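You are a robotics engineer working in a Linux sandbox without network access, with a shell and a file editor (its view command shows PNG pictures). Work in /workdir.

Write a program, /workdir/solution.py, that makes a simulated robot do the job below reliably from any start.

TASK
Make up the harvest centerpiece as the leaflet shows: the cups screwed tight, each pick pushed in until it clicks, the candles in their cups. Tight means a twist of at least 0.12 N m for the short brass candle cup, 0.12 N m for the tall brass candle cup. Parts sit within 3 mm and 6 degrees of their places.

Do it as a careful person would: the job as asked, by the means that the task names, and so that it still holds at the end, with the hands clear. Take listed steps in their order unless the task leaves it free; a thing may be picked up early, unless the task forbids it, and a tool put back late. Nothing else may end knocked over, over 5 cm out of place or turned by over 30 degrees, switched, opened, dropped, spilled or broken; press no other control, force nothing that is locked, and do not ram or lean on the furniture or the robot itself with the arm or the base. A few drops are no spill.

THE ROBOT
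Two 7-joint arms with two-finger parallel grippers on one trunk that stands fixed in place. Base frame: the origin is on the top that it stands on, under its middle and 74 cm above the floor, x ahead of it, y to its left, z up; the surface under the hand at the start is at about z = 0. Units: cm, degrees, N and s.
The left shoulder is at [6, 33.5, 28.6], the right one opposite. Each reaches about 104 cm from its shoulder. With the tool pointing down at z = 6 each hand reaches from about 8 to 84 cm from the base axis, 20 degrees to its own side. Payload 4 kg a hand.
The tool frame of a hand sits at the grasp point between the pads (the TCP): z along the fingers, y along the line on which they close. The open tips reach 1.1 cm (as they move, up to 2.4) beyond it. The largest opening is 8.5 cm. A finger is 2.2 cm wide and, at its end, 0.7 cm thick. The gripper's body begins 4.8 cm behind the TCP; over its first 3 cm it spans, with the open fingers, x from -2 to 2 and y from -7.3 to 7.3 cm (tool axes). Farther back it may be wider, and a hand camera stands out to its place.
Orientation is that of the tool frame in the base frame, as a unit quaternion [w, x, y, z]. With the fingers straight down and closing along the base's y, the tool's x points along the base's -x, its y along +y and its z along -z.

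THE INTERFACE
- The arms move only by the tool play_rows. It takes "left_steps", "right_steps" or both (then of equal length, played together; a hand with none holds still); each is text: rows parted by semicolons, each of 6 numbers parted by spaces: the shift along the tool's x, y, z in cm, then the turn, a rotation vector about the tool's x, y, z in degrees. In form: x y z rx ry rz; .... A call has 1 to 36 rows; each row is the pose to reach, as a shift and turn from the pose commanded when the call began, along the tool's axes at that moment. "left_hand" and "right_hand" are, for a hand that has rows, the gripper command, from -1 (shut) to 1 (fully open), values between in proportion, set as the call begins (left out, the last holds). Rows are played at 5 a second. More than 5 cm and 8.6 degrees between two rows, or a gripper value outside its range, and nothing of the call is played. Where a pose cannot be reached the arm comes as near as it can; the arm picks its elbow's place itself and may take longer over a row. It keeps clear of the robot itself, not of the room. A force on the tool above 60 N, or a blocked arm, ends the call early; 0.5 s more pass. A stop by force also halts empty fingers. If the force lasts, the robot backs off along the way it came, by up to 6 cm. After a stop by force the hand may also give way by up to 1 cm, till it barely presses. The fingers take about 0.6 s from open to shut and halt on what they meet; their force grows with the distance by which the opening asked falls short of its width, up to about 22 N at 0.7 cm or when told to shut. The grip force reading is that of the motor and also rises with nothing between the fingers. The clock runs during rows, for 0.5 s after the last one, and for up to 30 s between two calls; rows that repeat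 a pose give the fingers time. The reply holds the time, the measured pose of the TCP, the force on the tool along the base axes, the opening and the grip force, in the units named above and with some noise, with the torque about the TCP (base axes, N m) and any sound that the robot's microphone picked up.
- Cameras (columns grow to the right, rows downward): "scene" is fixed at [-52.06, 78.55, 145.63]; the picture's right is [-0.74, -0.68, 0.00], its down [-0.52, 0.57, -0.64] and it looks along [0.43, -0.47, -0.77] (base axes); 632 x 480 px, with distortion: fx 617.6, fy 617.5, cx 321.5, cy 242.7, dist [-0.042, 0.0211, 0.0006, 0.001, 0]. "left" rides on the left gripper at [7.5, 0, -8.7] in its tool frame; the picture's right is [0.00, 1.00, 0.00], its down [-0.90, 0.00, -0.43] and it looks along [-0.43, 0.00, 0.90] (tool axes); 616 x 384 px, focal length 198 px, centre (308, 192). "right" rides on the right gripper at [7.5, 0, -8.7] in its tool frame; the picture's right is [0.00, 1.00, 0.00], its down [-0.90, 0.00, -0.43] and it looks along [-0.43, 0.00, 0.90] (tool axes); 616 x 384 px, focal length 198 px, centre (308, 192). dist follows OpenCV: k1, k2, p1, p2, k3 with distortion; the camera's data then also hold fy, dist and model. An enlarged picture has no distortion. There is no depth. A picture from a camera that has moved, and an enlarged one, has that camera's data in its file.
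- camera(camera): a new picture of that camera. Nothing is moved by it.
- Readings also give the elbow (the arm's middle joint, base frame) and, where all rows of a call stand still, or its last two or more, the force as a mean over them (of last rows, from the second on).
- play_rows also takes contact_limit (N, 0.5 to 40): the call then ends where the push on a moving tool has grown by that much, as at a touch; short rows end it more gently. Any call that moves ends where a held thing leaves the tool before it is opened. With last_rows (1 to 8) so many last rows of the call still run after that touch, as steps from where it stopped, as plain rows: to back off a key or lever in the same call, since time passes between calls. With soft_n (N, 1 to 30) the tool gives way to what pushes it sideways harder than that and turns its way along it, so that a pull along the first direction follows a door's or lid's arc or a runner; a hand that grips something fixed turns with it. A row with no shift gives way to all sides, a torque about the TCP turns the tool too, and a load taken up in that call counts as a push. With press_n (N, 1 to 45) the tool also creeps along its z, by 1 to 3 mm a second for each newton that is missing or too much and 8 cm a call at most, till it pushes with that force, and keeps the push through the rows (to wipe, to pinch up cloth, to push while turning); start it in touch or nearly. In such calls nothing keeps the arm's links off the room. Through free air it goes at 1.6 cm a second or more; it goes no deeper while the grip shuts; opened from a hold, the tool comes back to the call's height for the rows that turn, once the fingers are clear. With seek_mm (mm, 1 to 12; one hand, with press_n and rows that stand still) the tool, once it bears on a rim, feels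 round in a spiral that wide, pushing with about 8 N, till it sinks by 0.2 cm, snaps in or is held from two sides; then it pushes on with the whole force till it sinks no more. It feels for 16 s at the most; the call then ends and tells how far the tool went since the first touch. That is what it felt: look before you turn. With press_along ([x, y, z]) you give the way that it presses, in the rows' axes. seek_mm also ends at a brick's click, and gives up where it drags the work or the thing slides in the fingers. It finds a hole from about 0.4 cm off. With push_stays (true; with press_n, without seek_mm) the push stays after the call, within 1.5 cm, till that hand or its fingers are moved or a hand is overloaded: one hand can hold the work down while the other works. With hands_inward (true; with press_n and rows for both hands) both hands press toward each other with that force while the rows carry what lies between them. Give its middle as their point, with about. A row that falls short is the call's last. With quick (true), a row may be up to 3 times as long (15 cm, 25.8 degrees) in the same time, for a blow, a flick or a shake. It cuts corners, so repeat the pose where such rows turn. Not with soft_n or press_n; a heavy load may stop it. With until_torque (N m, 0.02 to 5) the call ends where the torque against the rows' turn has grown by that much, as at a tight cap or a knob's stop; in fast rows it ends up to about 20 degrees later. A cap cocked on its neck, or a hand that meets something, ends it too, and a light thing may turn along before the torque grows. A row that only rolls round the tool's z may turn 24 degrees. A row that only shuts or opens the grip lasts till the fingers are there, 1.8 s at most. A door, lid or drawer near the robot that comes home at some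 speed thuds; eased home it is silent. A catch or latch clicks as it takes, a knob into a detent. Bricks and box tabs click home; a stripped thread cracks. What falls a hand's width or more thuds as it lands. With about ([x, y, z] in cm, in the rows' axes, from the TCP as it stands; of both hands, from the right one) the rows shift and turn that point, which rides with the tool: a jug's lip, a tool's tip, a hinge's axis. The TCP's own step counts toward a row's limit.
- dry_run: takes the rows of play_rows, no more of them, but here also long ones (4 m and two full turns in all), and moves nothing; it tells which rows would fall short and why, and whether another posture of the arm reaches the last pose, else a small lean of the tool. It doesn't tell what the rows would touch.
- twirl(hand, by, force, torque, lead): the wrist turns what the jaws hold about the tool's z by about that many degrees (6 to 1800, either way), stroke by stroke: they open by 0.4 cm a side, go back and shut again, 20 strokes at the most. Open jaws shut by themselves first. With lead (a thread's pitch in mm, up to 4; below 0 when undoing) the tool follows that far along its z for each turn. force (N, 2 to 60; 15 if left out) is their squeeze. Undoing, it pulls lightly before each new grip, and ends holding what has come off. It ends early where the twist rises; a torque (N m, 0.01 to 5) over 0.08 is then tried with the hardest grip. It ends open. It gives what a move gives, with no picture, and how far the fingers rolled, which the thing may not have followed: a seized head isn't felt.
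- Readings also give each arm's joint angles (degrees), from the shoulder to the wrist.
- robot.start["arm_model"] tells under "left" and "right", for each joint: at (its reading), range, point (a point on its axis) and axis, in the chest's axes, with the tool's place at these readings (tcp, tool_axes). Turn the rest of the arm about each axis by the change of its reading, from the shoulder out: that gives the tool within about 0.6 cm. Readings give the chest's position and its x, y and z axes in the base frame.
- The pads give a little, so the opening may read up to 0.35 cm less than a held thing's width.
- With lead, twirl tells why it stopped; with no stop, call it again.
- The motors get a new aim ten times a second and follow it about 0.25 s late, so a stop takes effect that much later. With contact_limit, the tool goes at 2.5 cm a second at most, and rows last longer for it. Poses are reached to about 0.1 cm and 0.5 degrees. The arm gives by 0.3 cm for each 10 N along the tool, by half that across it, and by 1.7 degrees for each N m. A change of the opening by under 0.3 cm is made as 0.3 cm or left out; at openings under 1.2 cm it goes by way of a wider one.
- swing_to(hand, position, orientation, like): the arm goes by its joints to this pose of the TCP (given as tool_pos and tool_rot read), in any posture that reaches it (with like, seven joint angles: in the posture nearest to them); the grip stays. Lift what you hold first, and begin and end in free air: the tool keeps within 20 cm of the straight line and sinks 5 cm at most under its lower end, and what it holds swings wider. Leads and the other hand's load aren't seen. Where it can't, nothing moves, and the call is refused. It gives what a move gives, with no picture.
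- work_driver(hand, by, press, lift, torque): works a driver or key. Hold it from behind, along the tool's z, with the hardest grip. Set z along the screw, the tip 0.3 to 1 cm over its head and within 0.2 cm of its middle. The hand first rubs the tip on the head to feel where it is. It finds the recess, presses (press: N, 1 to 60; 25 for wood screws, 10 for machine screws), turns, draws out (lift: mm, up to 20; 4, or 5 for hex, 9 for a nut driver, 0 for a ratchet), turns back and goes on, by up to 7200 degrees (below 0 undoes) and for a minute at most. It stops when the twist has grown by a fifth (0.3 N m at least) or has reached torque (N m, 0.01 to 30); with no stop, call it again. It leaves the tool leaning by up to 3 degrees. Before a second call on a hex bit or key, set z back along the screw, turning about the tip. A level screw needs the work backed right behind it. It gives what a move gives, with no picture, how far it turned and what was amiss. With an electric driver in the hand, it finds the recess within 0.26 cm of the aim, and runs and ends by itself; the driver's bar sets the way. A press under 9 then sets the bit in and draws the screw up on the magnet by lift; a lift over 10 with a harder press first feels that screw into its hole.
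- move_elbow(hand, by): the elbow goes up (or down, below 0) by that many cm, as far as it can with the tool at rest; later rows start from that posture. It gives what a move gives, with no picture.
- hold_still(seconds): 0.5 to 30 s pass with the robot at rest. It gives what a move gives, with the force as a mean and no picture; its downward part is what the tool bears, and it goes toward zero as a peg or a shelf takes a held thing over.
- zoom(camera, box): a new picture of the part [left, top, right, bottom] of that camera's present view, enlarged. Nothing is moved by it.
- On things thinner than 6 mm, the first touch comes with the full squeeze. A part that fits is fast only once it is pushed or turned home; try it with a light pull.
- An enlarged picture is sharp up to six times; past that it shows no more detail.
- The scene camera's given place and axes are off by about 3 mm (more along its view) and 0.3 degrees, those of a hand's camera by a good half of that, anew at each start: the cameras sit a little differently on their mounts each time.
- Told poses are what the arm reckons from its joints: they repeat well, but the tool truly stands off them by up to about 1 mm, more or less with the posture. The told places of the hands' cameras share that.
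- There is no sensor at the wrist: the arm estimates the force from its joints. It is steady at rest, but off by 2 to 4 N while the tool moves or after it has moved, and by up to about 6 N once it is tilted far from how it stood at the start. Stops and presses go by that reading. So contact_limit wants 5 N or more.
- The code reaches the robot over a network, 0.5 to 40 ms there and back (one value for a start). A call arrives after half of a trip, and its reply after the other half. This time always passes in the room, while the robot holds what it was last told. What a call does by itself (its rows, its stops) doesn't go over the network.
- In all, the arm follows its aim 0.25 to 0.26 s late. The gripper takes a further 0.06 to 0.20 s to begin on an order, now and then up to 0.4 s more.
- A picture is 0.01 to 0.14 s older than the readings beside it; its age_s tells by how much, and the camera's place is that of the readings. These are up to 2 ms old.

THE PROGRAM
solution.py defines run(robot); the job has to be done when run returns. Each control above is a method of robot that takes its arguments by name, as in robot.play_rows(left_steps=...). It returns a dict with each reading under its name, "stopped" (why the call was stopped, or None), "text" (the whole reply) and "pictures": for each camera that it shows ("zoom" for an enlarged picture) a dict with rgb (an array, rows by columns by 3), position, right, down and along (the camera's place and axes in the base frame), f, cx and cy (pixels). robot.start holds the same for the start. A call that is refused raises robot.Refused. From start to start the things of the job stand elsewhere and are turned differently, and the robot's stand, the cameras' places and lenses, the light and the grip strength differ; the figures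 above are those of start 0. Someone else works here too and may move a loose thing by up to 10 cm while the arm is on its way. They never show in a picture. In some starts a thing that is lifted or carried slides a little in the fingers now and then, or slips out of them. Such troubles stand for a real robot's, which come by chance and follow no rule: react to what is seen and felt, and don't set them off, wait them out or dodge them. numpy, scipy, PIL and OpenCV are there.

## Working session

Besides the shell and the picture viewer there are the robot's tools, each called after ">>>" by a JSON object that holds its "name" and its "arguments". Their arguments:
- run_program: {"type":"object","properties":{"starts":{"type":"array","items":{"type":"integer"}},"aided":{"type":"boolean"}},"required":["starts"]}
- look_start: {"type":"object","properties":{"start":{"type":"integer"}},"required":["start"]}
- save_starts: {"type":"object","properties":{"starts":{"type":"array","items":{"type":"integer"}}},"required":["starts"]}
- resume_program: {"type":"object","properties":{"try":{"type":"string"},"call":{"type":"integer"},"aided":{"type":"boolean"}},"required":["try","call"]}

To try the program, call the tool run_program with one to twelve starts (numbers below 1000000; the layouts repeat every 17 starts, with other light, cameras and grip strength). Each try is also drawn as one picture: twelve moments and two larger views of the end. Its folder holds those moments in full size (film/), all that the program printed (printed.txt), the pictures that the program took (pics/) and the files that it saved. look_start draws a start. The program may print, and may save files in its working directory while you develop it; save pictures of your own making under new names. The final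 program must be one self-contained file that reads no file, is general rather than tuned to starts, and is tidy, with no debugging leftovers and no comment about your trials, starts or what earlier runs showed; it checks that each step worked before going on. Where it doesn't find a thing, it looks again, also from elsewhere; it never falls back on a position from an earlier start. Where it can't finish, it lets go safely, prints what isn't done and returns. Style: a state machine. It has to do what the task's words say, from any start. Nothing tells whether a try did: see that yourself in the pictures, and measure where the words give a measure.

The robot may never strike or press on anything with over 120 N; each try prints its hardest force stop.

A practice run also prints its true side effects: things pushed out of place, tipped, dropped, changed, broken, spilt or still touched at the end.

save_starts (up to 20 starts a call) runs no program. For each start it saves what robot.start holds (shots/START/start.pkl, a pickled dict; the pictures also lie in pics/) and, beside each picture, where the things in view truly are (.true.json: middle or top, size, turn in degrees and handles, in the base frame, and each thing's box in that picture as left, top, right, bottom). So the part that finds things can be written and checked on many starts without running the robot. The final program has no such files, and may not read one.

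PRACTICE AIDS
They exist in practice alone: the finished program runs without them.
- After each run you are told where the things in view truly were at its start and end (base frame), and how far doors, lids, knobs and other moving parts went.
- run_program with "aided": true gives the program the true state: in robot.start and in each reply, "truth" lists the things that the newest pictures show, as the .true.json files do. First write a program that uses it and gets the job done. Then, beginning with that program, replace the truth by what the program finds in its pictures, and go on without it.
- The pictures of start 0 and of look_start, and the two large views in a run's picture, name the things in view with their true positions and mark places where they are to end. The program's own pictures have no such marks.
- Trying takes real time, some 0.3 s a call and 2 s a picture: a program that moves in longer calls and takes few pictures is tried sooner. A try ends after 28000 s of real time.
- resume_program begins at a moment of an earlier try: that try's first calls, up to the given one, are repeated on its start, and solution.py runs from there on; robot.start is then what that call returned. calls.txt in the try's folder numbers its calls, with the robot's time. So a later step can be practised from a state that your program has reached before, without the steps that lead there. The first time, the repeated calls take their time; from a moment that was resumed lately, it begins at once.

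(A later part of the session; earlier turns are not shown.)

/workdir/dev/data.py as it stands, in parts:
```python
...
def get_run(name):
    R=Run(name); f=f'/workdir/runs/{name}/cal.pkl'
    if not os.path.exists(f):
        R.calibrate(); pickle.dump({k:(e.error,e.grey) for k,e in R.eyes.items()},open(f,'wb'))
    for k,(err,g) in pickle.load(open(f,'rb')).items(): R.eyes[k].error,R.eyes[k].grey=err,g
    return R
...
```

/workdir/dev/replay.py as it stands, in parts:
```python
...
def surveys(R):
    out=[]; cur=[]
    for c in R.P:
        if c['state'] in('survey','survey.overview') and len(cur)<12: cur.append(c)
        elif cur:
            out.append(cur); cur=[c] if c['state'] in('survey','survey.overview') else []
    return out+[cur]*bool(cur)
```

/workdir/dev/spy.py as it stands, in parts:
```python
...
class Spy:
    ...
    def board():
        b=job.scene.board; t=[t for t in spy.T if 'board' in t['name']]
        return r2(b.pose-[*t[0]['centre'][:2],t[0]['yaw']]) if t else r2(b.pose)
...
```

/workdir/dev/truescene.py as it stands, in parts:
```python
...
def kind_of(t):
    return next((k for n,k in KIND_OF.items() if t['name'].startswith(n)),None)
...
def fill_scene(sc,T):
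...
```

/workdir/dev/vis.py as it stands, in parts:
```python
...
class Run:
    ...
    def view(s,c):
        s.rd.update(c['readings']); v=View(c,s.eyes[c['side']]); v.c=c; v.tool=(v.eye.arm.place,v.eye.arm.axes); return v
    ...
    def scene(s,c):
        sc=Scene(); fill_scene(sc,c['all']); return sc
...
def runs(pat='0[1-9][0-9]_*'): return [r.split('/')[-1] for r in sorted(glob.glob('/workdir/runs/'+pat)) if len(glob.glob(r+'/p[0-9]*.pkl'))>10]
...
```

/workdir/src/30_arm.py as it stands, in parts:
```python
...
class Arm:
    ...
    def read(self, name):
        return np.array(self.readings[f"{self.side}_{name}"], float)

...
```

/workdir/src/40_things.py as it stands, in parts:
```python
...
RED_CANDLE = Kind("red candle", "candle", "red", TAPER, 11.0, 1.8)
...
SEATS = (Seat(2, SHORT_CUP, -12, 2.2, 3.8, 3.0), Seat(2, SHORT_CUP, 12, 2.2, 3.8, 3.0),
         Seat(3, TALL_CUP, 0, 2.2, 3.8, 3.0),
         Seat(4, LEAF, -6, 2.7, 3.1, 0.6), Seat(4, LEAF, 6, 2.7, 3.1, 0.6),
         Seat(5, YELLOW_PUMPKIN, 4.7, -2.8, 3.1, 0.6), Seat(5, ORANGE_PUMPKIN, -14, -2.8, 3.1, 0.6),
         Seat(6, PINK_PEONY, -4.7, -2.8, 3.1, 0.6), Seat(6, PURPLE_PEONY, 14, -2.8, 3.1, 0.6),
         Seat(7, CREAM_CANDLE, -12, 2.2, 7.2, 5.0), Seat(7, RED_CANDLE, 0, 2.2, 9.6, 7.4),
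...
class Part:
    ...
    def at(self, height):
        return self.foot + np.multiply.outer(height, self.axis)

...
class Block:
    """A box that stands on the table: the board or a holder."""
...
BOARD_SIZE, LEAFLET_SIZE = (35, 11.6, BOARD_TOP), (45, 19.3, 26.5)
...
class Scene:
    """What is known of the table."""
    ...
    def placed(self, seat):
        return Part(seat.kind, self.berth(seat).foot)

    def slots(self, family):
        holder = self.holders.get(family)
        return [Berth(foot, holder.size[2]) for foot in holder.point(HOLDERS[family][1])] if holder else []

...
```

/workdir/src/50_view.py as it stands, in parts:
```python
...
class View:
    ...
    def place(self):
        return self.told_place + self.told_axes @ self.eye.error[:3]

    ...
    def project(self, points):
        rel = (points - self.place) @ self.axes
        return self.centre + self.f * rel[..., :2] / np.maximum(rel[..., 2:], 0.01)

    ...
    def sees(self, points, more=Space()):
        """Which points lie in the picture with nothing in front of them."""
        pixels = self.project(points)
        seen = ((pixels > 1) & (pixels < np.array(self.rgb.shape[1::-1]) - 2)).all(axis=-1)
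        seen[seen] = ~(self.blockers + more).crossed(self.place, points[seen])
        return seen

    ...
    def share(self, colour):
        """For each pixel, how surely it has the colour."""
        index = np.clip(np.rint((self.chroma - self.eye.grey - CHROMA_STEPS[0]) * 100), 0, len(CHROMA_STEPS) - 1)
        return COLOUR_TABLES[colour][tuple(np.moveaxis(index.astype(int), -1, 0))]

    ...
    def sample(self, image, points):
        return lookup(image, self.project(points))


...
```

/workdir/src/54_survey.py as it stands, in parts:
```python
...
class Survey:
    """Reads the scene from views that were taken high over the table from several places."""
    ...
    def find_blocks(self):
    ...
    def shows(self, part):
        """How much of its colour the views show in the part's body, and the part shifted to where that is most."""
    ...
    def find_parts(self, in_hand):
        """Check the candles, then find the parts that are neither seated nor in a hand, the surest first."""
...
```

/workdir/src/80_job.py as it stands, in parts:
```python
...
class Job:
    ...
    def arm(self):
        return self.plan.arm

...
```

```bash
cd /workdir; cat src/54_survey.py src/56_sight.py; cat dev/spy.py dev/build.sh dev/replay.py
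```

```text
# ---------------------------------------------------------------- finding everything on the table

class Survey:
    """Reads the scene from views that were taken high over the table from several places."""

    def __init__(self, views, scene):
        self.views, self.scene = views, scene
        self.close = [view for view in views if view.f > 1.5 * view.eye.f]
        if scene.leaflet is None:
            scene.leaflet = find_leaflet([view for view in views if view not in self.close])
        self.seen = np.array([view.sees(plane(TABLE_XS, TABLE_YS, 2.8), scene.leaflet.screen()) for view in views])
        self.count = self.seen.sum(axis=0)

    def map(self, colour, height):
        """How much of the colour the views show at that height over each point of the table."""
        shares = [view.share(colour) for view in self.views]
        return blend(self.views, shares, plane(TABLE_XS, TABLE_YS, height), self.seen)

    def find_blocks(self):
        scene = self.scene
        grey, wood = self.map("grey", 2.8), self.map("wood", 2.8)
        coloured, grey = (1 - grey) * (self.count > 0), np.where(self.count > 0, grey, 0.5)
        board, score = find_block(coloured - 0.7 * wood, grey, BOARD_SIZE)
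        if score < 0.4:
            raise Trouble("the board is not seen")
        if scene.board is not None:
            board.pose[2] += 180 * np.round((scene.board.pose[2] - board.pose[2]) / 180)
        if scene.board is None or (np.abs(board.pose - scene.board.pose) > [1.2, 1.2, 3]).any():
            scene.board = board
        free = board.space().distance(plane(TABLE_XS, TABLE_YS)) > 0
        for family, (size, _) in HOLDERS.items():
            holder, score = find_block((wood + coloured) / 2 * free, grey, size)
            if score > 0.35:
                scene.holders[family] = holder
                free &= holder.space().distance(plane(TABLE_XS, TABLE_YS)) > 0

    def shows(self, part):
        """How much of its colour the views show in the part's body, and the part shifted to where that is most."""
        kind = part.kind
        heights = np.linspace(*kind.body, 8)[1:-1]
        ring = spin(UP, np.arange(0, 360, 90))[:, :, 0]
        inside = part.at(heights) + 0.6 * kind.radius_at(heights)[:, None] * ring[:, None]
        shifts = plane(*[np.arange(-1.6, 1.7, 0.4)] * 2).reshape(-1, 3)
        shares = [view.share(kind.colour) for view in self.views]
        scores = blend(self.views, shares, inside + shifts[:, None, None]).mean(axis=(1, 2))
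        weights = np.exp(30 * (scores - scores.max()))
        return scores.max(), Part(kind, part.foot + weights @ shifts / weights.sum())

    def blobs(self, kind, height, size):
        """The likeliest places at that height for something of the kind's colour and of that size."""
        points = plane(TABLE_XS, TABLE_YS, height)
        share = self.map(kind.colour, height) * self.count / (self.count + 1)
        share *= self.scene.space().distance(points) > 0
        for _ in range(5):
            block, score = find_block(share, 1 - share, (*size, height))
            if score < 0.25:
                return
            share *= block.space().distance(points) > 1
            yield block

    def standing(self, kind):
        """Guesses at where parts of a kind stand, each with how well it fits."""
        scene = self.scene
        berths = scene.slots(kind.family)
        if self.views[0].eye.calibrated:
            berths += [scene.berth(seat) for seat in SEATS if seat.kind is kind and seat not in scene.seated]
        for berth in berths:
            yield self.shows(Part(kind, berth.foot + berth.play * UP))
        if kind.family == "cup":
            for blob in self.blobs(kind, 2.5, (3, 3)):
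                yield self.fitted(Part(kind, blob.point([0, 0, 0])), (0.7, 0.7, 0, 0, 0, 0))

    def lying(self, kind):
        """Guesses at where parts of a kind lie, on the table or on a block."""
        low, high = kind.body
        for level in (0, BOARD_TOP):
            for blob in self.blobs(kind, level + kind.radius, (high - low, 2 * kind.radius)):
                middle = blob.point([0, 0, blob.size[2]])
                turns = np.arange(0, 360, 180 if kind.family == "candle" else 45)
                axes = unit(spin(UP, blob.pose[2] + turns) @ [1, 0, 0.2 if kind.family == "pick" else 0])
                parts = [Part(kind, middle - axis * (low + high) / 2, axis) for axis in axes]
                part = max((self.fitted(part, (0.7, 0.7, 0.3, 8, 8, 12)) for part in parts), key=lambda f: f[0])[1]
                yield self.fitted(part, (0.4, 0.4, 0.3, 4, 4, 5))

    def fitted(self, part, spread):
        hiding = self.scene.screens()
        part = fit_part(self.views, part, hiding, spread, 0.5, 0.15)
        return match(part_edges(self.views, part, hiding), 0.15).sum(), part

    def find_parts(self, in_hand):
        """Check the candles, then find the parts that are neither seated nor in a hand, the surest first."""
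        scene = self.scene
        scene.seated = [seat for seat in scene.seated
                        if seat.kind.family != "candle" or self.shows(scene.placed(seat))[0] > 0.3]
        scene.loose = []
        missing = Counter(seat.kind for seat in SEATS if seat not in scene.seated) - Counter(in_hand)
        for guesses, enough in ((self.standing, 0.65), (self.lying, 0.55)):
            for score, part in sorted((g for kind in +missing for g in guesses(kind)), key=lambda g: -g[0]):
                middle = part.at(np.mean(part.kind.body))
                apart = all(other.screen().distance(middle) > 0.5 for other in scene.loose)
                if score > enough and missing[part.kind] > 0 and apart:
                    scene.loose.append(part)
                    missing[part.kind] -= 1


# ---------------------------------------------------------------- looking, for each step of the job

class Sight:
    """Takes pictures with the hand cameras and keeps the scene up to date with them."""

    def __init__(self, arms, scene):
        self.scene = scene
        self.eyes = {arm: Eye(arm) for arm in arms}

    def overview(self, arm):
        eye = self.eyes[arm]
        views = [eye.picture(), eye.zoom(eye.size * [0.5, 0.4], 0.5)]
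        load = [(arm.place + arm.axes @ ball[:3], ball[3] + 0.4) for ball in arm.load]
        for view in views:
            view.blockers += Space(rods=[(centre, centre, radius) for centre, radius in load])
        return views

    def read_table(self, views, in_hand):
        for eye in self.eyes.values():
            if eye.grey is None:
                eye.balance([view for view in views if view.eye is eye])
        survey = Survey(views, self.scene)
        survey.find_blocks()
        survey.find_parts(in_hand)

    def calibrated(self, arm):
        return self.eyes[arm].calibrated

    def board_view(self, arm):
        return self.eyes[arm].look_at(self.scene.board.point(EYELETS), 3)

    def calibrate(self, arm, views):
        self.scene.board = turn_board(views, self.scene.board)
        calibrate_eye(self.eyes[arm], views, self.scene.board)

    def view_of(self, arm, part, margin):
        return self.eyes[arm].look_at(part.at([0.5, part.kind.height - 0.5]), margin)

    def locate(self, arm, part):
        """Measure from close by where a loose part is."""
        views, hiding = [self.view_of(arm, part, 3.5)], self.scene.screens(part)
        spread = (0.6, 0.6, 0, 0, 0, 0) if part.upright else (0.5, 0.5, 0.2, 3, 3, 6)
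        found = fit_part(views, part, hiding, spread, 0.25)
        if match(part_edges(views, found, hiding))[1] < 0.25:
            raise Trouble(f"the {part.kind.name} is no longer where it was")
        part.foot, part.axis = found.foot, found.axis

    def held(self, arm, hold, doubtful):
        """Measure how far a part has slid along its axis, and in case of doubt also across it."""
        part = hold.part(arm.place, arm.axes)
        views, hiding = [self.view_of(arm, part, 2)], self.scene.screens()
        across = unit(np.cross(arm.axes[:, 1], part.axis))
        axes = np.column_stack([across, np.cross(part.axis, across), part.axis])
        found = fit_part(views, part, hiding, (0.2 * doubtful, 0, 0.35, 0, 2 * doubtful, 0), 0.15, axes=axes)
        if match(part_edges(views, found, hiding), 0.05)[1] < 0.08:
            raise Trouble(f"the {hold.kind.name} is not seen in the fingers")
        return Hold.of(found, arm.place, arm.axes)

    def measure_board(self, arm, seat, hold):
        """Settle the board on its empty eyelets and its cups round a seat."""
        scene, board = self.scene, self.scene.board
        mouth = board.point([seat.u, seat.v, seat.mouth])
        views = [self.eyes[arm].look_at(mouth, 7)]
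        in_hand = hold.part(arm.place, arm.axes).screen()

        def marks():
            edges = []
            for other in SEATS:
                if other.kind.family == "cup" and other in scene.seated:
                    edges += part_edges(views, scene.placed(other), scene.screens(other) + in_hand)
                elif other.kind.family == "pick" and other not in scene.seated:
                    eyelet = Part(EYELET, board.point([other.u, other.v, BOARD_TOP]))
                    edges += part_edges(views, eyelet, scene.screens() + in_hand)
            return edges

        before = board.pose
        shift, turn = settle(marks(), mouth, np.eye(3), (0.3, 0.3, 0, 0, 0, 1), 0.15, 0.03)
        middle = mouth + shift + turn @ (board.point([0, 0, 0]) - mouth)
        board.pose = np.array([*middle[:2], before[2] + Rotation.from_matrix(turn).as_rotvec(degrees=True)[2]])
        if match(marks(), 0.05)[0] < 0.3:
            board.pose = before
            raise Trouble("the board is no longer where it was")

    def confirm(self, arm, seat):
        """Make sure that a part stands in its seat, upright and all the way down."""
        part = self.scene.placed(seat)
        views, hiding = [self.view_of(arm, part, 3)], self.scene.screens(seat)
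        found = fit_part(views, part, hiding, (0.06, 0.06, 0.3, 1, 1, 0), 0.15)
        if match(part_edges(views, found, hiding))[1] < 0.12:
            raise Trouble(f"the {seat.kind.name} is not seen in its seat")
        if found.foot[2] > seat.floor + 0.35 or angle_between(found.axis, UP) > 6:
            raise Trouble(f"the {seat.kind.name} does not sit right")


# ================= DEV ONLY: logging wrapper
import pickle,time,sys
class Spy:
    def __init__(s,robot):
        s.robot=robot; s.start=robot.start; s.Refused=robot.Refused; s.n=0; s.f=open('log.txt','w'); s.job=None
        s.last={}; s.T=[]; s.tag=''
        s.merge(robot.start.get('truth',[]))
    def merge(s,truth):
        for name in {t['name'] for t in truth}:
            new=[t for t in truth if t['name']==name]; old=[t for t in s.T if t['name']==name]
            n=2 if any(k in name for k in('short','cream','green')) else 1
            old.sort(key=lambda o:-min(np.linalg.norm(np.array(o['centre'])-t['centre']) for t in new))
            keep=[o for o in old[:n-len(new)] if len(old)==n or min(np.linalg.norm(np.array(o['centre'])-t['centre']) for t in new)>1]
            s.T=[t for t in s.T if t['name']!=name]+new+keep
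    def log(s,*a): print(*a,file=s.f,flush=True)
    def __getattr__(s,name):
        fn=getattr(s.robot,name)
        def call(**kw):
            st=[]; fr=sys._getframe(1)
            while fr:
                if type(fr.f_locals.get('self')).__name__ in('Job','Sight') and fr.f_code.co_name!='run': st.append(fr.f_code.co_name)
                fr=fr.f_back
            st='.'.join(st[::-1]); side=kw.get('hand') or kw.get('camera') or ('left' if 'left_steps' in kw else 'right')
            try: rep=fn(**kw)
            except s.Refused as e: s.log('REFUSED',st,name,side,e); raise
            s.n+=1; s.last.update({k:v for k,v in rep.items() if k.startswith(('left_','right_'))})
            if 'truth' in rep: s.truth=rep['truth']; s.merge(rep['truth'])
            o={k:v for k,v in kw.items() if k in('contact_limit','press_n','seek_mm','by','left_hand','right_hand')}
            g=lambda k:np.round(s.last.get(f'{side}_{k}',0),2).tolist()
            if name in('zoom','camera'):
                c=dict(next(iter(rep['pictures'].values()))); c['png']=cv2.imencode('.png',c.pop('rgb')[...,::-1])[1].tobytes()
                j=s.job; h=j and j.hold; pl=j and j.plan
                c.update(truth=rep.get('truth'),all=list(s.T),side=side,state=st,box=kw.get('box'),readings=dict(s.start,pictures=None,**{k:v for k,v in s.last.items()}),
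                         hold=h and (h.kind.name,h.foot,h.axis),seat=pl and pl.seat and SEATS.index(pl.seat),kind=pl and pl.part and pl.part.kind.name,
                         seated=j and [SEATS.index(x) for x in j.scene.seated])
                pickle.dump(c,open('p%04d.pkl'%s.n,'wb')); s.log(s.n,rep.get('time_s'),st,name,side,s.held(side)); return rep
            extra=' | '.join(l for l in rep['text'].split('\n') if l.startswith(('heard','stopped','fingers','strokes','the ')))
            s.log(s.n,rep.get('time_s'),st,name,side,o or '','p',g('tool_pos'),'w',g('width'),'F',g('contact_force'),'q',np.round(g('joint angles')).astype(int).tolist(),extra[:200],s.held(side))
            return rep
        return call
    def held(s,side):
        j=s.job
        if not(j and j.hold and j.arm.side==side and s.T): return ''
        p=np.array(s.last[side+'_tool_pos']); R=Rotation.from_quat(np.roll(s.last[side+'_tool_rot'],-1)).as_matrix()
        c=[t for t in getattr(s,'truth',[]) if kind_of(t) is j.hold.kind]
        if not c: return 'HELD?'
        t=min(c,key=lambda t:np.linalg.norm(t['centre']-p)); mine=j.hold.part(p,R)
        return 'HELD d=%s tilt %s/%.0f'%(np.round(R.T@(t['centre']-mine.at(j.hold.kind.height/2)),2).tolist(),t['tilt'],angle_between(mine.axis,UP))
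def nearest_truth(spy,kind,p):
    c=[t for t in spy.truth or [] if kind_of(t) is kind]
    return min(c,key=lambda t:np.linalg.norm(t['centre']-p)) if c else None
def spy_on_sight(spy,job):
    S=job.sight; r2=lambda v:np.round(v,2).tolist(); scores=[]
    if 'match' in globals():
        plain=match
        def logged(*a):
            m=plain(*a); scores.append(r2(m)); return m
        globals()['match']=logged
    def err(part,axes=np.eye(3)):
        p=part.at(part.kind.height/2); t=nearest_truth(spy,part.kind,p)
        return (r2(axes.T@(p-t['centre'])),t['tilt'],round(angle_between(part.axis,UP),1)) if t else (r2(p),r2(part.axis))
    def board():
        b=job.scene.board; t=[t for t in spy.T if 'board' in t['name']]
        return r2(b.pose-[*t[0]['centre'][:2],t[0]['yaw']]) if t else r2(b.pose)
    def wrap(name,after):
        fn=getattr(S,name)
        def call(*a):
            scores.clear(); t0=time.process_time(); before=board() if name=='measure_board' else ''
            try: out=fn(*a)
            except Trouble as e: spy.log('VIS',name,'FAILED',e,scores[-3:]); raise
            spy.log('VIS',name,*after(out,*a),before,scores[-2:],'t=%.1f'%(time.process_time()-t0)); return out
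        setattr(S,name,call)
    flat=lambda arm:np.column_stack([np.cross(arm.axes[:,1],UP),arm.axes[:,1],UP])
    wrap('locate',lambda out,arm,part:(part.kind.name,err(part,flat(arm))))
    wrap('held',lambda out,arm,hold,d:(hold.kind.name,err(out.part(arm.place,arm.axes),flat(arm)),'was',err(hold.part(arm.place,arm.axes),flat(arm)),'dfoot',r2(out.foot-hold.foot)))
    wrap('measure_board',lambda out,arm,seat,hold:(SEATS.index(seat),board(),'was'))
    wrap('calibrate',lambda out,arm,views:(arm.side,board()))
    wrap('confirm',lambda out,arm,seat:(seat.kind.name,err(job.scene.placed(seat))))
    wrap('read_table',lambda out,*a:(board(),len(job.scene.seated),[(p.kind.name,r2(p.at(p.kind.height/2)),*([] if p.upright else [r2(p.axis)])) for p in job.scene.loose]))
    note=job.note
    def noted(t): spy.log('TROUBLE',t); note(t)
    job.note=noted
def run(robot):
    spy=Spy(robot); spy.truth=None; job=Job(spy); spy.job=job; job.sight.spy=spy; spy_on_sight(spy,job)
    if 'meddle' in globals(): meddle(spy,job)
    t0=time.process_time()
    try: job.run()
    finally: print('calls',spy.n,'cpu %.0f'%(time.process_time()-t0),'troubles',sum(job.troubles.values()))
#!/bin/bash
# build.sh true|dev|final
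cd /workdir
case $1 in
true) cat src/[1-4]*.py dev/truescene.py dev/truesight.py src/[6-9]*.py dev/spy.py > solution.py;;
dev) cat src/*.py dev/truescene.py dev/spy.py $2 > solution.py;;
final) cat src/*.py > solution.py;;
esac
python3 -c "import ast;ast.parse(open('solution.py').read())" && wc -l solution.py
"""helpers: surveys of a run as lists of views"""
exec(open('/workdir/dev/data.py').read())
cv2.setNumThreads(1)
def surveys(R):
    out=[]; cur=[]
    for c in R.P:
        if c['state'] in('survey','survey.overview') and len(cur)<12: cur.append(c)
        elif cur:
            out.append(cur); cur=[c] if c['state'] in('survey','survey.overview') else []
    return out+[cur]*bool(cur)
```

```bash
cd /workdir; cat dev/data.py dev/evalsurvey.py dev/sub.py dev/truescene.py; cat dev/vs.sh dev/lg.sh; cat dev/fake.py
```

```text
"""samples(kinds,states) -> (run, view, true part, hiding) with calibrated eyes"""
exec(open('/workdir/dev/vis.py').read())
import os
def get_run(name):
    R=Run(name); f=f'/workdir/runs/{name}/cal.pkl'
    if not os.path.exists(f):
        R.calibrate(); pickle.dump({k:(e.error,e.grey) for k,e in R.eyes.items()},open(f,'wb'))
    for k,(err,g) in pickle.load(open(f,'rb')).items(): R.eyes[k].error,R.eyes[k].grey=err,g
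    return R
def hiding_of(R,c,part):
    sc=R.scene(c); others=[p for p in sc.loose if np.linalg.norm(p.at(p.kind.height/2)-part.at(part.kind.height/2))>1.2]
    sp=Space()
    for t in others+list(sc.holders.values()): sp=sp+t.screen()
    return sp
def samples(kinds,states,names=None):
    for name in names or runs('01[56]*'):
        R=get_run(name)
        for c in R.P:
            if c['state'] in states and c['f']>300 and (kinds is None or c['kind'] in kinds):
                v=R.view(c); k=KINDS[c['kind']]; t=truth_of(v,k,v.tool[0])
                if t is None or t['tilt']>3: continue
                p=true_part(t); yield R,v,p,hiding_of(R,c,p)
        R.P=None
"""evalsurvey.py runs-pattern : every survey in those runs vs truth"""
exec(open('/workdir/dev/data.py').read())
cv2.setNumThreads(1); verbose=len(sys.argv)>2
for name in runs(sys.argv[1]):
    R=get_run(name); P=[c for c in R.P if c['state'] in('survey','survey.overview')]; R.P=None
    for k in range(0,len(P),12):
        if k and (k>12 or len(P)-k<12): continue
        V=[R.view(c) for c in P[k:k+12]]; c=P[k+11]; true=Scene(); true.seated=[SEATS[i] for i in c['seated'] or []]; true.board=R.scene(c).board
        fill_scene(true,c['all']); sc=Scene(); sc.seated=list(true.seated); t0=time.time()
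        if k: sc.leaflet=true.leaflet; sc.board=Block(BOARD_SIZE,true.board.pose.copy())
        S=Survey(V,sc); S.find_blocks(); t1=time.time()
        f=Survey.fitted; log=[]
        def fitted(s,p,sp):
            r=f(s,p,sp); log.append(r); return r
        S.fitted=lambda p,sp:fitted(S,p,sp); S.find_parts([c['hold'] and KINDS[c['hold'][0]]] if c['hold'] else [])
        blocks=[np.abs(((a.pose-b.pose)+90)%180-90).round(1).tolist() for a,b in [(sc.board,true.board)]+[(sc.holders.get(f_) or Block(0,np.zeros(3)),true.holders[f_]) for f_ in true.holders]]
        errs=[min([np.linalg.norm(p.at(p.kind.height/2)-q.at(q.kind.height/2)) for q in true.loose if q.kind is p.kind]+[99]) for p in sc.loose]
        print(name,k,blocks,'seated %d/%d'%(len(sc.seated),len(true.seated)),'loose %d'%len(sc.loose),'err',np.round(errs,1).tolist(),'t %.0f %.0f'%(t1-t0,time.time()-t1),flush=True)
        for p in sc.loose:
            if not p.upright: print('    LYING',p.kind.name,p.at(p.kind.height/2).round(1),p.axis.round(2),[(t['centre'],t['tilt'],t['yaw']) for t in c['all'] if kind_of(t) is p.kind])
        if verbose: print('    ',[(p.kind.name[:4]+('' if p.upright else '-'),round(float(s),2),int(any(p is q for q in sc.loose))) for s,p in sorted(log,key=lambda r:-r[0])[:9]],'seats',[round(float(S.shows(sc.placed(s))),2) for s in SEATS] if k else '')
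def sub(f,a,b):
    f='/workdir/'+f; s=open(f).read(); assert s.count(a)==1,(f,s.count(a),a); open(f,'w').write(s.replace(a,b))
def between(f,a,b,new):
    f='/workdir/'+f; s=open(f).read(); i=s.index(a); j=s.index(b,i) if b else len(s); open(f,'w').write(s[:i]+new+s[j:])
KIND_OF={'short brass':SHORT_CUP,'tall brass':TALL_CUP,'green leaf':LEAF,'yellow velvet':YELLOW_PUMPKIN,'orange velvet':ORANGE_PUMPKIN,'purple peony':PURPLE_PEONY,'pink peony':PINK_PEONY,'red taper':RED_CANDLE,'cream taper':CREAM_CANDLE}
def kind_of(t):
    return next((k for n,k in KIND_OF.items() if t['name'].startswith(n)),None)
def true_part(t):
    k=kind_of(t); return Part(k,np.array(t['centre'],float)-UP*t['size'][2]/2)
def fill_scene(sc,T):
    sc.holders={}; sc.loose=[]
    for t in T:
        pose=np.array([*t['centre'][:2],t['yaw']],float)
        if 'board' in t['name']: sc.board=Block(BOARD_SIZE,pose)
    for t in T:
        pose=np.array([*t['centre'][:2],t['yaw']],float)
        if 'leaflet' in t['name']: sc.leaflet=Leaflet(LEAFLET_SIZE,pose)
        elif 'pick holder' in t['name']: sc.holders['pick']=Block(HOLDERS['pick'][0],pose)
        elif 'taper holder' in t['name']: sc.holders['candle']=Block(HOLDERS['candle'][0],pose)
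        elif kind_of(t):
            p=true_part(t)
            if not any(s.kind is p.kind and np.linalg.norm(sc.berth(s).foot-p.foot)<1 for s in sc.seated): sc.loose.append(p)
#!/bin/bash
# vs.sh run [grep pattern] : vision lines with the call number before them
awk '{ if ($1 ~ /^[0-9]+$/) n=$1; else print n, $0 }' /workdir/runs/$1/log.txt | sed -E "s/, /,/g; s/'//g; s/ VIS//; s/ t=[0-9.]+//; s/-0\.0([],])/0\1/g; s/0\.0([],)])/0\1/g; s/([[,-])0\./\1./g" | grep -E "${2:-.}" | cut -c1-${3:-200}
#!/bin/bash
# lg.sh run from to  : compact log lines by call number
awk -v a=$2 -v b=$3 '{ if ($1 ~ /^[0-9]+$/) n=$1; if (n>=a && n<=b) print }' /workdir/runs/$1/log.txt | sed -E "s/stopped in row [0-9]+ \([a-z ]*\): //; s/play_rows //; s/the force on the tool changed by as much as was asked; the commanded pose now lies on the row.s line, as far along as the tool got/TOUCH/; s/, /,/g; s/(_hand': -?[0-9]\.[0-9]{2})[0-9]*/\1/; s/'//g" | cut -c1-${4:-230}
"""Kinematic stand-in robot for logic tests: python3 dev/fake.py 0 1 2"""
import sys,pickle,time,glob,os,copy
sys.path.insert(0,'/workdir/dev')
files=sorted(glob.glob('/workdir/src/[1-4]*.py'))+['/workdir/dev/truescene.py','/workdir/dev/truesight.py']+sorted(glob.glob('/workdir/src/[6-9]*.py'))+['/workdir/dev/spy.py']
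for f in files: exec(compile(open(f).read(),f,'exec'))
from layouts import layout
def full_layout(n):
    T=layout(n); ph=[t for t in T if 'pick holder' in t['name']][0]
    for name,loc in (('purple peony pick',(3.4,-6.8)),('pink peony pick',(-3.4,-6.8))):
        if not any(t['name']==name for t in T):
            c=np.array(ph['centre'])+spin(UP,ph['yaw'])@[*loc,2.6]; T.append(dict(name=name,centre=c.tolist(),size=[4.3,4.3,7.2],yaw=0,tilt=0))
    if sum('short' in t['name'] for t in T)<2: T.append(dict(name='short brass candle cup',centre=[3,-14,2.1],size=[3,3,4.2],yaw=0,tilt=0))
    return T
class Fake:
    class Refused(Exception): pass
    def __init__(s,n):
        s.start=pickle.load(open(f'/workdir/shots/{n}/start.pkl','rb')); s.T=full_layout(n); s.start['truth']=s.T
        s.ch={k:Chain(s.start['arm_model'][k],np.array(s.start['chest position'])) for k in('left','right')}
        s.q={k:np.array(s.start[k+'_joint angles']) for k in s.ch}; s.w={k:8.52 for k in s.ch}; s.held={}; s.t=0; s.tw=0
        s.pose={k:[a[0] for a in s.ch[k].forward(s.q[k])[:2]] for k in s.ch}
    def rep(s,text='',**kw):
        r=dict(stopped=None,text=text,time_s=round(s.t,1),pictures={'zoom':dict(rgb=np.zeros((2,2,3),np.uint8))})
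        for k in s.ch:
            p,R=s.pose[k]
            if k in s.held: t,rel=s.held[k]; t['centre']=(p+R@rel).round(2).tolist()
            r.update({k+'_tool_pos':p,k+'_tool_rot':np.roll(Rotation.from_matrix(R).as_quat(),1),k+'_joint angles':s.q[k],k+'_width':s.w[k],k+'_contact_force':[0,0,0]})
        r['truth']=copy.deepcopy(s.T); r.update(kw); return r
    def camera(s,**k): return s.rep()
    zoom=camera
    def swing_to(s,hand,position,orientation,like):
        s.t+=.7+np.abs(np.array(like)-s.q[hand]).max()/20; s.q[hand]=np.array(like); s.pose[hand]=[a[0] for a in s.ch[hand].forward(s.q[hand])[:2]]; return s.rep()
    def twirl(s,hand,**k):
        s.tw+=1; s.w[hand]=4.2
        if hand in s.held: s.pose[hand][0]=s.pose[hand][0]-.3*UP; s.rep(); del s.held[hand]; s.t+=100; return s.rep(stopped='twist',**{'fingers rolled':1075})
        return s.rep(stopped='twist',**{'fingers rolled':5})
    def play_rows(s,**k):
        h='left' if 'left_steps' in k else 'right'; rows=np.array([r.split() for r in k[h+'_steps'].split(';')],float); s.t+=.5+len(rows)/5
        d=np.diff(np.vstack([np.zeros(6),rows]),axis=0)
        if np.linalg.norm(d[:,:3],axis=1).max()>5 or np.linalg.norm(d[:,3:],axis=1).max()>8.6 or len(rows)>36: raise s.Refused('rows')
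        p,R=s.pose[h]
        if h+'_hand' in k:
            w=(k[h+'_hand']+1)*4.26
            if w<.1:
                c=[t for t in s.T if kind_of(t) and np.linalg.norm(np.array(t['centre'][:2])-p[:2])<1]
                c.sort(key=lambda t:-t['centre'][2])
                if c: s.held[h]=(c[0],R.T@(c[0]['centre']-p)); w=kind_of(c[0]).width
            else: s.held.pop(h,None)
            s.w[h]=w
        p2,R2=p+R@rows[-1,:3],R@Rotation.from_rotvec(rows[-1,3:],degrees=True).as_matrix()
        if np.abs(rows).max()>0:
            q,room=s.ch[h].inverse(p2,R2)
            if room[0]>-5 or abs(s.q[h][2])>1:
                s.pose[h]=[p2,R2]
                if abs(s.q[h][2])<1: s.q[h]=q[0]
        text=''
        if 'press_n' in k and h in s.held and kind_of(s.held[h][0]).family=='pick' and k['press_n']==10: s.pose[h][0]=s.pose[h][0]-.55*UP; text='heard: snap'
        return s.rep(text)
if __name__=='__main__':
    for n in map(int,sys.argv[1:]):
        os.makedirs(f'/tmp/fake{n}',exist_ok=True); os.chdir(f'/tmp/fake{n}')
        rb=Fake(n); print('start',n,end=' '); run(rb); print('  sim time %.0f'%rb.t,flush=True)
```

```bash
cd /workdir; cat > dev/evalsurvey.py <<'EOF'
"""evalsurvey.py runs-pattern [v]: every survey in those runs vs truth"""
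exec(open('/workdir/dev/replay.py').read())
verbose=len(sys.argv)>2
for name in runs(sys.argv[1]):
    R=get_run(name); SS=[s for s in surveys(R) if len(s)>=8]; R.P=None
    for k,P in enumerate(SS[:4]):
        V=[R.view(c) for c in P]; c=P[-1]; true=Scene(); true.seated=[SEATS[i] for i in c['seated'] or []]; true.board=R.scene(c).board
        fill_scene(true,c['all']); sc=Scene(); sc.seated=list(true.seated); t0=time.time()
        if k: sc.leaflet=true.leaflet; sc.board=Block(BOARD_SIZE,true.board.pose.copy())
        for e in R.eyes.values(): e.calibrated=k>0
        S=Survey(V,sc); S.find_blocks(); t1=time.time()
        log=[]
        def wrap(fn):
            def g(kind):
                for r in fn(kind): log.append(r); yield r
            return g
        S.standing,S.lying=wrap(S.standing),wrap(S.lying); S.find_parts([KINDS[c['hold'][0]]] if c['hold'] else [])
        blocks=[np.abs(((a.pose-b.pose)+90)%180-90).round(1).tolist() for a,b in [(sc.board,true.board)]+[(sc.holders.get(f_) or Block(0,np.zeros(3)),true.holders[f_]) for f_ in true.holders]]
        def err(p): return min([np.linalg.norm(p.at(p.kind.height/2)-t['centre']) for t in c['all'] if kind_of(t) is p.kind]+[99])
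        print(name,k,len(P),'blk %.1f %.1f'%(np.max(np.array(blocks)[:,:2]),np.max(np.array(blocks)[:,2])),'seated %d/%d'%(len(sc.seated),len(true.seated)),'loose %d/%d'%(len(sc.loose),len(true.loose)),'maxerr %.1f'%max([err(p) for p in sc.loose]+[0]),'t %.0f %.0f'%(t1-t0,time.time()-t1),flush=True)
        for p in sc.loose:
            if not p.upright: print('    LYING',p.kind.name,p.at(p.kind.height/2).round(1),p.axis.round(2),[(t['centre'],t['tilt'],t['yaw']) for t in c['all'] if kind_of(t) is p.kind])
        good=sorted((round(float(s),2),p.kind.name[:5]) for s,p in log if err(p)<1.5); bad=sorted(((round(float(s),2),p.kind.name[:5]+('' if p.upright else '-')) for s,p in log if err(p)>=1.5),reverse=True)
        print('     true',good[:3],'false',bad[:3],'candles',[round(float(S.shows(sc.placed(s))[0]),2) for s in true.seated if s.kind.family=='candle'])
EOF
export OMP_NUM_THREADS=1; (timeout 550 python3 dev/evalsurvey.py '018*' > /tmp/s18.txt 2>&1 &) ; timeout 550 python3 dev/evalsurvey.py '016*' > /tmp/s16.txt 2>&1; sed "s/'//g" /tmp/s16.txt /tmp/s18.txt | cut -c1-220
```

```text
016_start20 0 12 blk 0.4 2.1 seated 0/0 loose 12/12 maxerr 0.5 t 14 17
     true [(0.75, short), (0.78, short), (0.78, tall )] false [(0.56, tall ), (0.54, short), (0.51, short)] candles []
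016_start20 1 12 blk 0.5 2.1 seated 7/7 loose 5/5 maxerr 0.6 t 4 6
     true [(0.83, cream), (0.84, cream), (0.84, red c)] false [(0.19, cream), (0.16, pink ), (0.13, cream)] candles []
016_start21 0 12 blk 0.2 0.4 seated 0/0 loose 12/12 maxerr 0.4 t 14 16
     true [(0.77, cream), (0.77, tall ), (0.77, tall )] false [(0.52, tall ), (0.51, short), (0.51, short)] candles []
016_start21 1 12 blk 0.2 0.4 seated 8/8 loose 4/4 maxerr 0.4 t 5 5
     true [(0.76, cream), (0.8, cream), (0.94, red c)] false [(0.1, cream), (0.07, red c), (0.06, cream)] candles []
016_start21 2 12 blk 0.2 0.4 seated 8/8 loose 4/4 maxerr 0.4 t 5 6
     true [(0.76, cream), (0.8, cream), (0.93, red c)] false [(0.1, cream), (0.08, red c), (0.06, cream)] candles []
016_start21 3 12 blk 0.2 0.4 seated 8/8 loose 4/4 maxerr 0.4 t 6 5
     true [(0.77, cream), (0.8, cream), (0.93, red c)] false [(0.11, cream), (0.08, red c), (0.07, cream)] candles []
016_start23 0 12 blk 0.3 2.3 seated 0/0 loose 12/12 maxerr 0.3 t 15 15
     true [(0.71, cream), (0.8, cream), (0.83, short)] false [(0.59, short), (0.58, short), (0.55, tall )] candles []
016_start23 1 12 blk 0.7 2.3 seated 6/6 loose 6/6 maxerr 0.3 t 5 10
     true [(0.7, cream), (0.8, cream), (0.94, red c)] false [(0.42, yello), (0.17, pink ), (0.09, yello)] candles []
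016_start23 2 12 blk 0.6 2.3 seated 6/6 loose 6/6 maxerr 0.3 t 5 9
     true [(0.72, cream), (0.8, cream), (0.94, red c)] false [(0.4, yello), (0.19, pink ), (0.08, yello)] candles []
016_start23 3 12 blk 0.6 2.3 seated 6/6 loose 6/6 maxerr 0.3 t 5 8
     true [(0.72, cream), (0.8, cream), (0.95, red c)] false [(0.41, yello), (0.17, pink ), (0.08, yello)] candles []
016_start24 0 12 blk 0.4 1.7 seated 0/0 loose 12/12 maxerr 0.3 t 14 16
     true [(0.74, cream), (0.77, short), (0.79, red c)] false [(0.59, tall ), (0.54, tall ), (0.53, short)] candles []
016_start24 1 12 blk 0.3 1.7 seated 5/5 loose 7/7 maxerr 0.3 t 4 31
    LYING orange pumpkin [33.9 43.8  1.5] [ 0.88 -0.22  0.41] [([34.1, 43.8, 1.7], 66, -105.0)]
     true [(0.74, cream), (0.8, cream), (0.8, red c)] false [(0.41, yello), (0.17, pink ), (0.16, cream)] candles []
016_start24 2 12 blk 0.3 1.7 seated 6/6 loose 6/6 maxerr 0.3 t 5 30
    LYING orange pumpkin [33.9 43.8  1.5] [ 0.89 -0.22  0.41] [([34.1, 43.8, 1.7], 66, -105.0)]
     true [(0.73, cream), (0.8, cream), (0.81, red c)] false [(0.18, pink ), (0.16, cream), (0.1, cream)] candles []
016_start24 3 12 blk 0.3 1.7 seated 6/6 loose 6/6 maxerr 0.4 t 5 29
    LYING orange pumpkin [34.  43.8  1.4] [ 0.88 -0.22  0.41] [([34.1, 43.8, 1.7], 66, -105.0)]
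     true [(0.75, cream), (0.8, red c), (0.81, cream)] false [(0.17, pink ), (0.16, cream), (0.09, orang)] candles []
016_start25 0 12 blk 0.4 0.3 seated 0/0 loose 12/12 maxerr 0.2 t 14 11
     true [(0.81, tall ), (0.82, cream), (0.82, short)] false [(0.65, short), (0.58, tall ), (0.57, tall )] candles []
016_start25 1 12 blk 0.4 0.2 seated 5/5 loose 7/7 maxerr 0.4 t 3 18
    LYING orange pumpkin [40.3 30.8  1.8] [ 0.15  0.99 -0.07] [([40.2, 31.0, 2.1], 90, 172.0)]
     true [(0.82, cream), (0.87, orang), (0.88, cream)] false [(0.5, yello), (0.15, pink ), (0.12, orang)] candles []
016_start25 2 12 blk 0.4 0.2 seated 6/6 loose 6/6 maxerr 0.4 t 3 20
    LYING orange pumpkin [40.3 30.8  1.7] [ 0.15  0.99 -0.05] [([40.2, 31.0, 2.1], 90, 172.0)]
     true [(0.82, cream), (0.84, orang), (0.84, orang)] false [(0.14, pink ), (0.12, orang), (0.11, cream)] candles []
016_start25 3 12 blk 0.4 0.2 seated 6/6 loose 6/6 maxerr 0.3 t 3 28
    LYING orange pumpkin [40.3 30.8  1.8] [ 0.15  0.98 -0.11] [([40.2, 31.0, 2.1], 90, 172.0)]
     true [(0.82, cream), (0.87, orang), (0.88, cream)] false [(0.15, pink ), (0.12, orang), (0.11, cream)] candles []
016_start26 0 12 blk 0.6 1.4 seated 0/0 loose 12/12 maxerr 0.2 t 11 13
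     true [(0.74, cream), (0.77, cream), (0.8, short)] false [(0.59, short), (0.57, tall ), (0.57, short)] candles []
018_start0 0 8 blk 30.7 83.0 seated 0/0 loose 11/12 maxerr 91.7 t 10 27
    LYING cream candle [-3.2 11.7  3.8] [-0.02 -1.   -0.03] [([30.7, -30.2, 7.4], 0, -97.0), ([31.5, -24.7, 7.4], 0, -97.0)]
    LYING cream candle [18.1 65.8  1.1] [-1.   -0.02  0.01] [([30.7, -30.2, 7.4], 0, -97.0), ([31.5, -24.7, 7.4], 0, -97.0)]
     true [(0.78, short), (0.79, tall ), (0.79, tall )] false [(0.7, short), (0.7, short), (0.58, cream-)] candles []
018_start0 1 12 blk 1.2 1.1 seated 4/4 loose 7/8 maxerr 0.9 t 4 15
     true [(0.8, leaf ), (0.9, cream), (0.94, cream)] false [(0.88, cream), (0.6, yello), (0.41, leaf )] candles []
018_start0 2 12 blk 0.7 1.1 seated 4/4 loose 7/8 maxerr 0.7 t 5 16
     true [(0.54, red c), (0.85, leaf ), (0.89, cream)] false [(0.69, cream), (0.54, yello), (0.41, leaf )] candles []
018_start0 3 12 blk 0.2 1.1 seated 4/4 loose 7/8 maxerr 0.3 t 5 16
     true [(0.62, red c), (0.82, leaf ), (0.9, cream)] false [(0.49, yello), (0.4, cream), (0.37, leaf )] candles []
018_start21 0 8 blk 0.6 0.4 seated 0/0 loose 12/12 maxerr 0.6 t 10 11
     true [(0.79, tall ), (0.79, tall ), (0.82, short)] false [(0.61, short), (0.61, short), (0.52, tall )] candles []
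018_start21 1 12 blk 0.5 0.6 seated 11/11 loose 1/1 maxerr 11.1 t 5 42
    LYING short cup [25.1 19.1  3.4] [-0.1  -0.85 -0.52] [([22.8, 31.9, 5.1], 0, -81.0), ([27.5, 8.4, 5.1], 0, -40.0)]
     true [(0.6, short)] false [(0.81, short-), (0.69, short-), (0.63, short-)] candles [0.89, 0.96, 0.79]
018_start21 2 12 blk 0.6 0.6 seated 11/11 loose 1/1 maxerr 3.6 t 5 39
    LYING short cup [22.7 31.9  1.5] [-0.08  0.07 -0.99] [([22.8, 31.9, 5.1], 0, -81.0), ([27.5, 8.4, 5.1], 0, -40.0)]
     true [(0.63, short)] false [(0.85, short-), (0.56, short-), (0.55, short-)] candles [0.89, 0.93, 0.73]
018_start21 3 12 blk 0.5 0.6 seated 11/11 loose 1/1 maxerr 1.0 t 5 1
     true [(0.67, short)] false [] candles [0.87, 0.94, 0.74]
018_start25 0 8 blk 2.3 3.2 seated 0/0 loose 11/12 maxerr 2.5 t 8 8
     true [(0.8, cream), (0.82, tall ), (0.82, tall )] false [(0.84, cream), (0.82, cream), (0.74, short)] candles []
018_start25 1 8 blk 2.3 3.2 seated 1/1 loose 10/11 maxerr 2.1 t 3 12
     true [(0.81, cream), (0.83, tall ), (0.83, tall )] false [(0.85, cream), (0.83, cream), (0.75, short)] candles []
018_start25 2 8 blk 1.3 0.2 seated 9/9 loose 2/3 maxerr 0.2 t 4 3
     true [(0.37, red c), (0.91, cream), (0.91, cream)] false [(0.72, cream), (0.16, red c), (0.16, red c)] candles []
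018_start25 3 12 blk 1.3 0.2 seated 11/11 loose 1/1 maxerr 0.1 t 5 2
     true [(0.92, red c)] false [(0.24, red c), (0.16, red c), (0.01, red c)] candles [0.88, 0.88]
018_start26 0 8 blk 0.8 1.4 seated 0/0 loose 12/12 maxerr 0.7 t 10 11
     true [(0.83, cream), (0.83, short), (0.85, cream)] false [(0.76, short), (0.64, short), (0.57, tall )] candles []
018_start26 1 12 blk 0.3 1.4 seated 11/11 loose 1/1 maxerr 3.8 t 4 29
    LYING short cup [24.7 28.5  2.2] [ 0.42 -0.85 -0.33] [([23.5, 30.5, 5.1], 0, -82.0), ([27.3, 6.8, 5.1], 0, -33.0)]
     true [(0.63, short)] false [(0.8, short-), (0.79, short-), (0.64, short-)] candles [0.88, 0.96, 0.81]
018_start26 2 12 blk 0.8 1.4 seated 11/11 loose 1/1 maxerr 1.2 t 5 2
     true [(0.7, short)] false [] candles [0.88, 0.94, 0.76]
018_start26 3 12 blk 0.3 1.4 seated 11/11 loose 1/1 maxerr 1.3 t 5 2
     true [(0.7, short)] false [] candles [0.86, 0.94, 0.8]
```

```bash
cd /workdir; export OMP_NUM_THREADS=1; cat > /tmp/e1.py <<'EOF'
exec(open('/workdir/dev/replay.py').read())
R=get_run('018_start0'); SS=[s for s in surveys(R) if len(s)>=8]; R.P=None
P=SS[1]; V=[R.view(c) for c in P]; c=P[-1]
true=Scene(); fill_scene(true,c['all'])
print([(t['name'],t['centre'],t['yaw']) for t in c['all'] if 'taper' in t['name']])
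sc=Scene(); sc.leaflet=true.leaflet; S=Survey(V,sc); S.find_blocks(); print(sc.holders['candle'].pose,[b.foot.round(1).tolist() for b in sc.slots('candle')])
p=[q for q in true.loose if q.kind is RED_CANDLE][0]
print(S.shows(p)[0],[round(float(S.shows(Part(RED_CANDLE,b.foot))[0]),2) for b in sc.slots('candle')])
pts=p.at(np.linspace(2,13,6)); ims=[]
for v in V:
    print(v.eye.arm.side if hasattr(v.eye.arm,'side') else '',v.place.round(0),v.sees(pts).astype(int),v.sample(v.share('red'),pts).round(1))
    im=v.rgb.astype(np.uint8).copy()
    for q in v.project(pts): cv2.circle(im,tuple(int(x) for x in np.clip(q,-999,999)),2,(0,255,0),-1)
    ims.append(cv2.resize(im,(462,288)))
cv2.imwrite('/workdir/dev/a.png',np.vstack([np.hstack(ims[i:i+4]) for i in (0,4,8)])[...,::-1])
EOF
timeout 300 python3 /tmp/e1.py
```

```text
[('taper holder', [30.7, -30.2, 1.3], -97.0), ('cream taper candle', [30.7, -30.2, 7.4], -97.0), ('cream taper candle', [31.4, -24.7, 7.4], -97.0), ('red taper candle', [30.0, -35.8, 7.4], -97.0)]
[ 30.5        -29.         -97.64705882] [[31.2, -23.4, 0.0], [30.5, -29.0, 0.0], [29.8, -34.6, 0.0]]
0.1170379569909225 [0.01, 0.02, 0.12]
left [31. 48. 44.] [0 0 0 0 0 0] [0. 0. 0. 0. 0. 0.]
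left [31. 48. 44.] [0 0 0 0 0 0] [0. 0. 0. 0. 0. 0.]
left [38. 26. 49.] [0 0 1 1 0 0] [0. 0. 0. 0. 0. 0.]
left [38. 26. 49.] [0 0 0 0 0 0] [0. 0. 0. 0. 0. 0.]
left [30. 26. 44.] [0 0 0 0 0 0] [0.1 0.  0.  0.  0.  0.1]
left [30. 26. 44.] [0 0 0 0 0 0] [0. 0. 0. 0. 0. 0.]
right [31. -2. 44.] [0 0 0 0 0 0] [0. 0. 0. 0. 0. 0.]
right [31. -2. 44.] [0 0 0 0 0 0] [0. 0. 0. 0. 0. 0.]
left [25. 49. 44.] [0 0 0 0 0 0] [0. 0. 0. 0. 0. 0.]
left [25. 49. 44.] [0 0 0 0 0 0] [0. 0. 0. 0. 0. 0.]
left [34. 29. 49.] [1 1 1 1 1 0] [0. 0. 0. 0. 0. 0.]
left [34. 29. 49.] [0 0 0 0 0 0] [0.  0.  0.4 0.  0.1 0. ]
```

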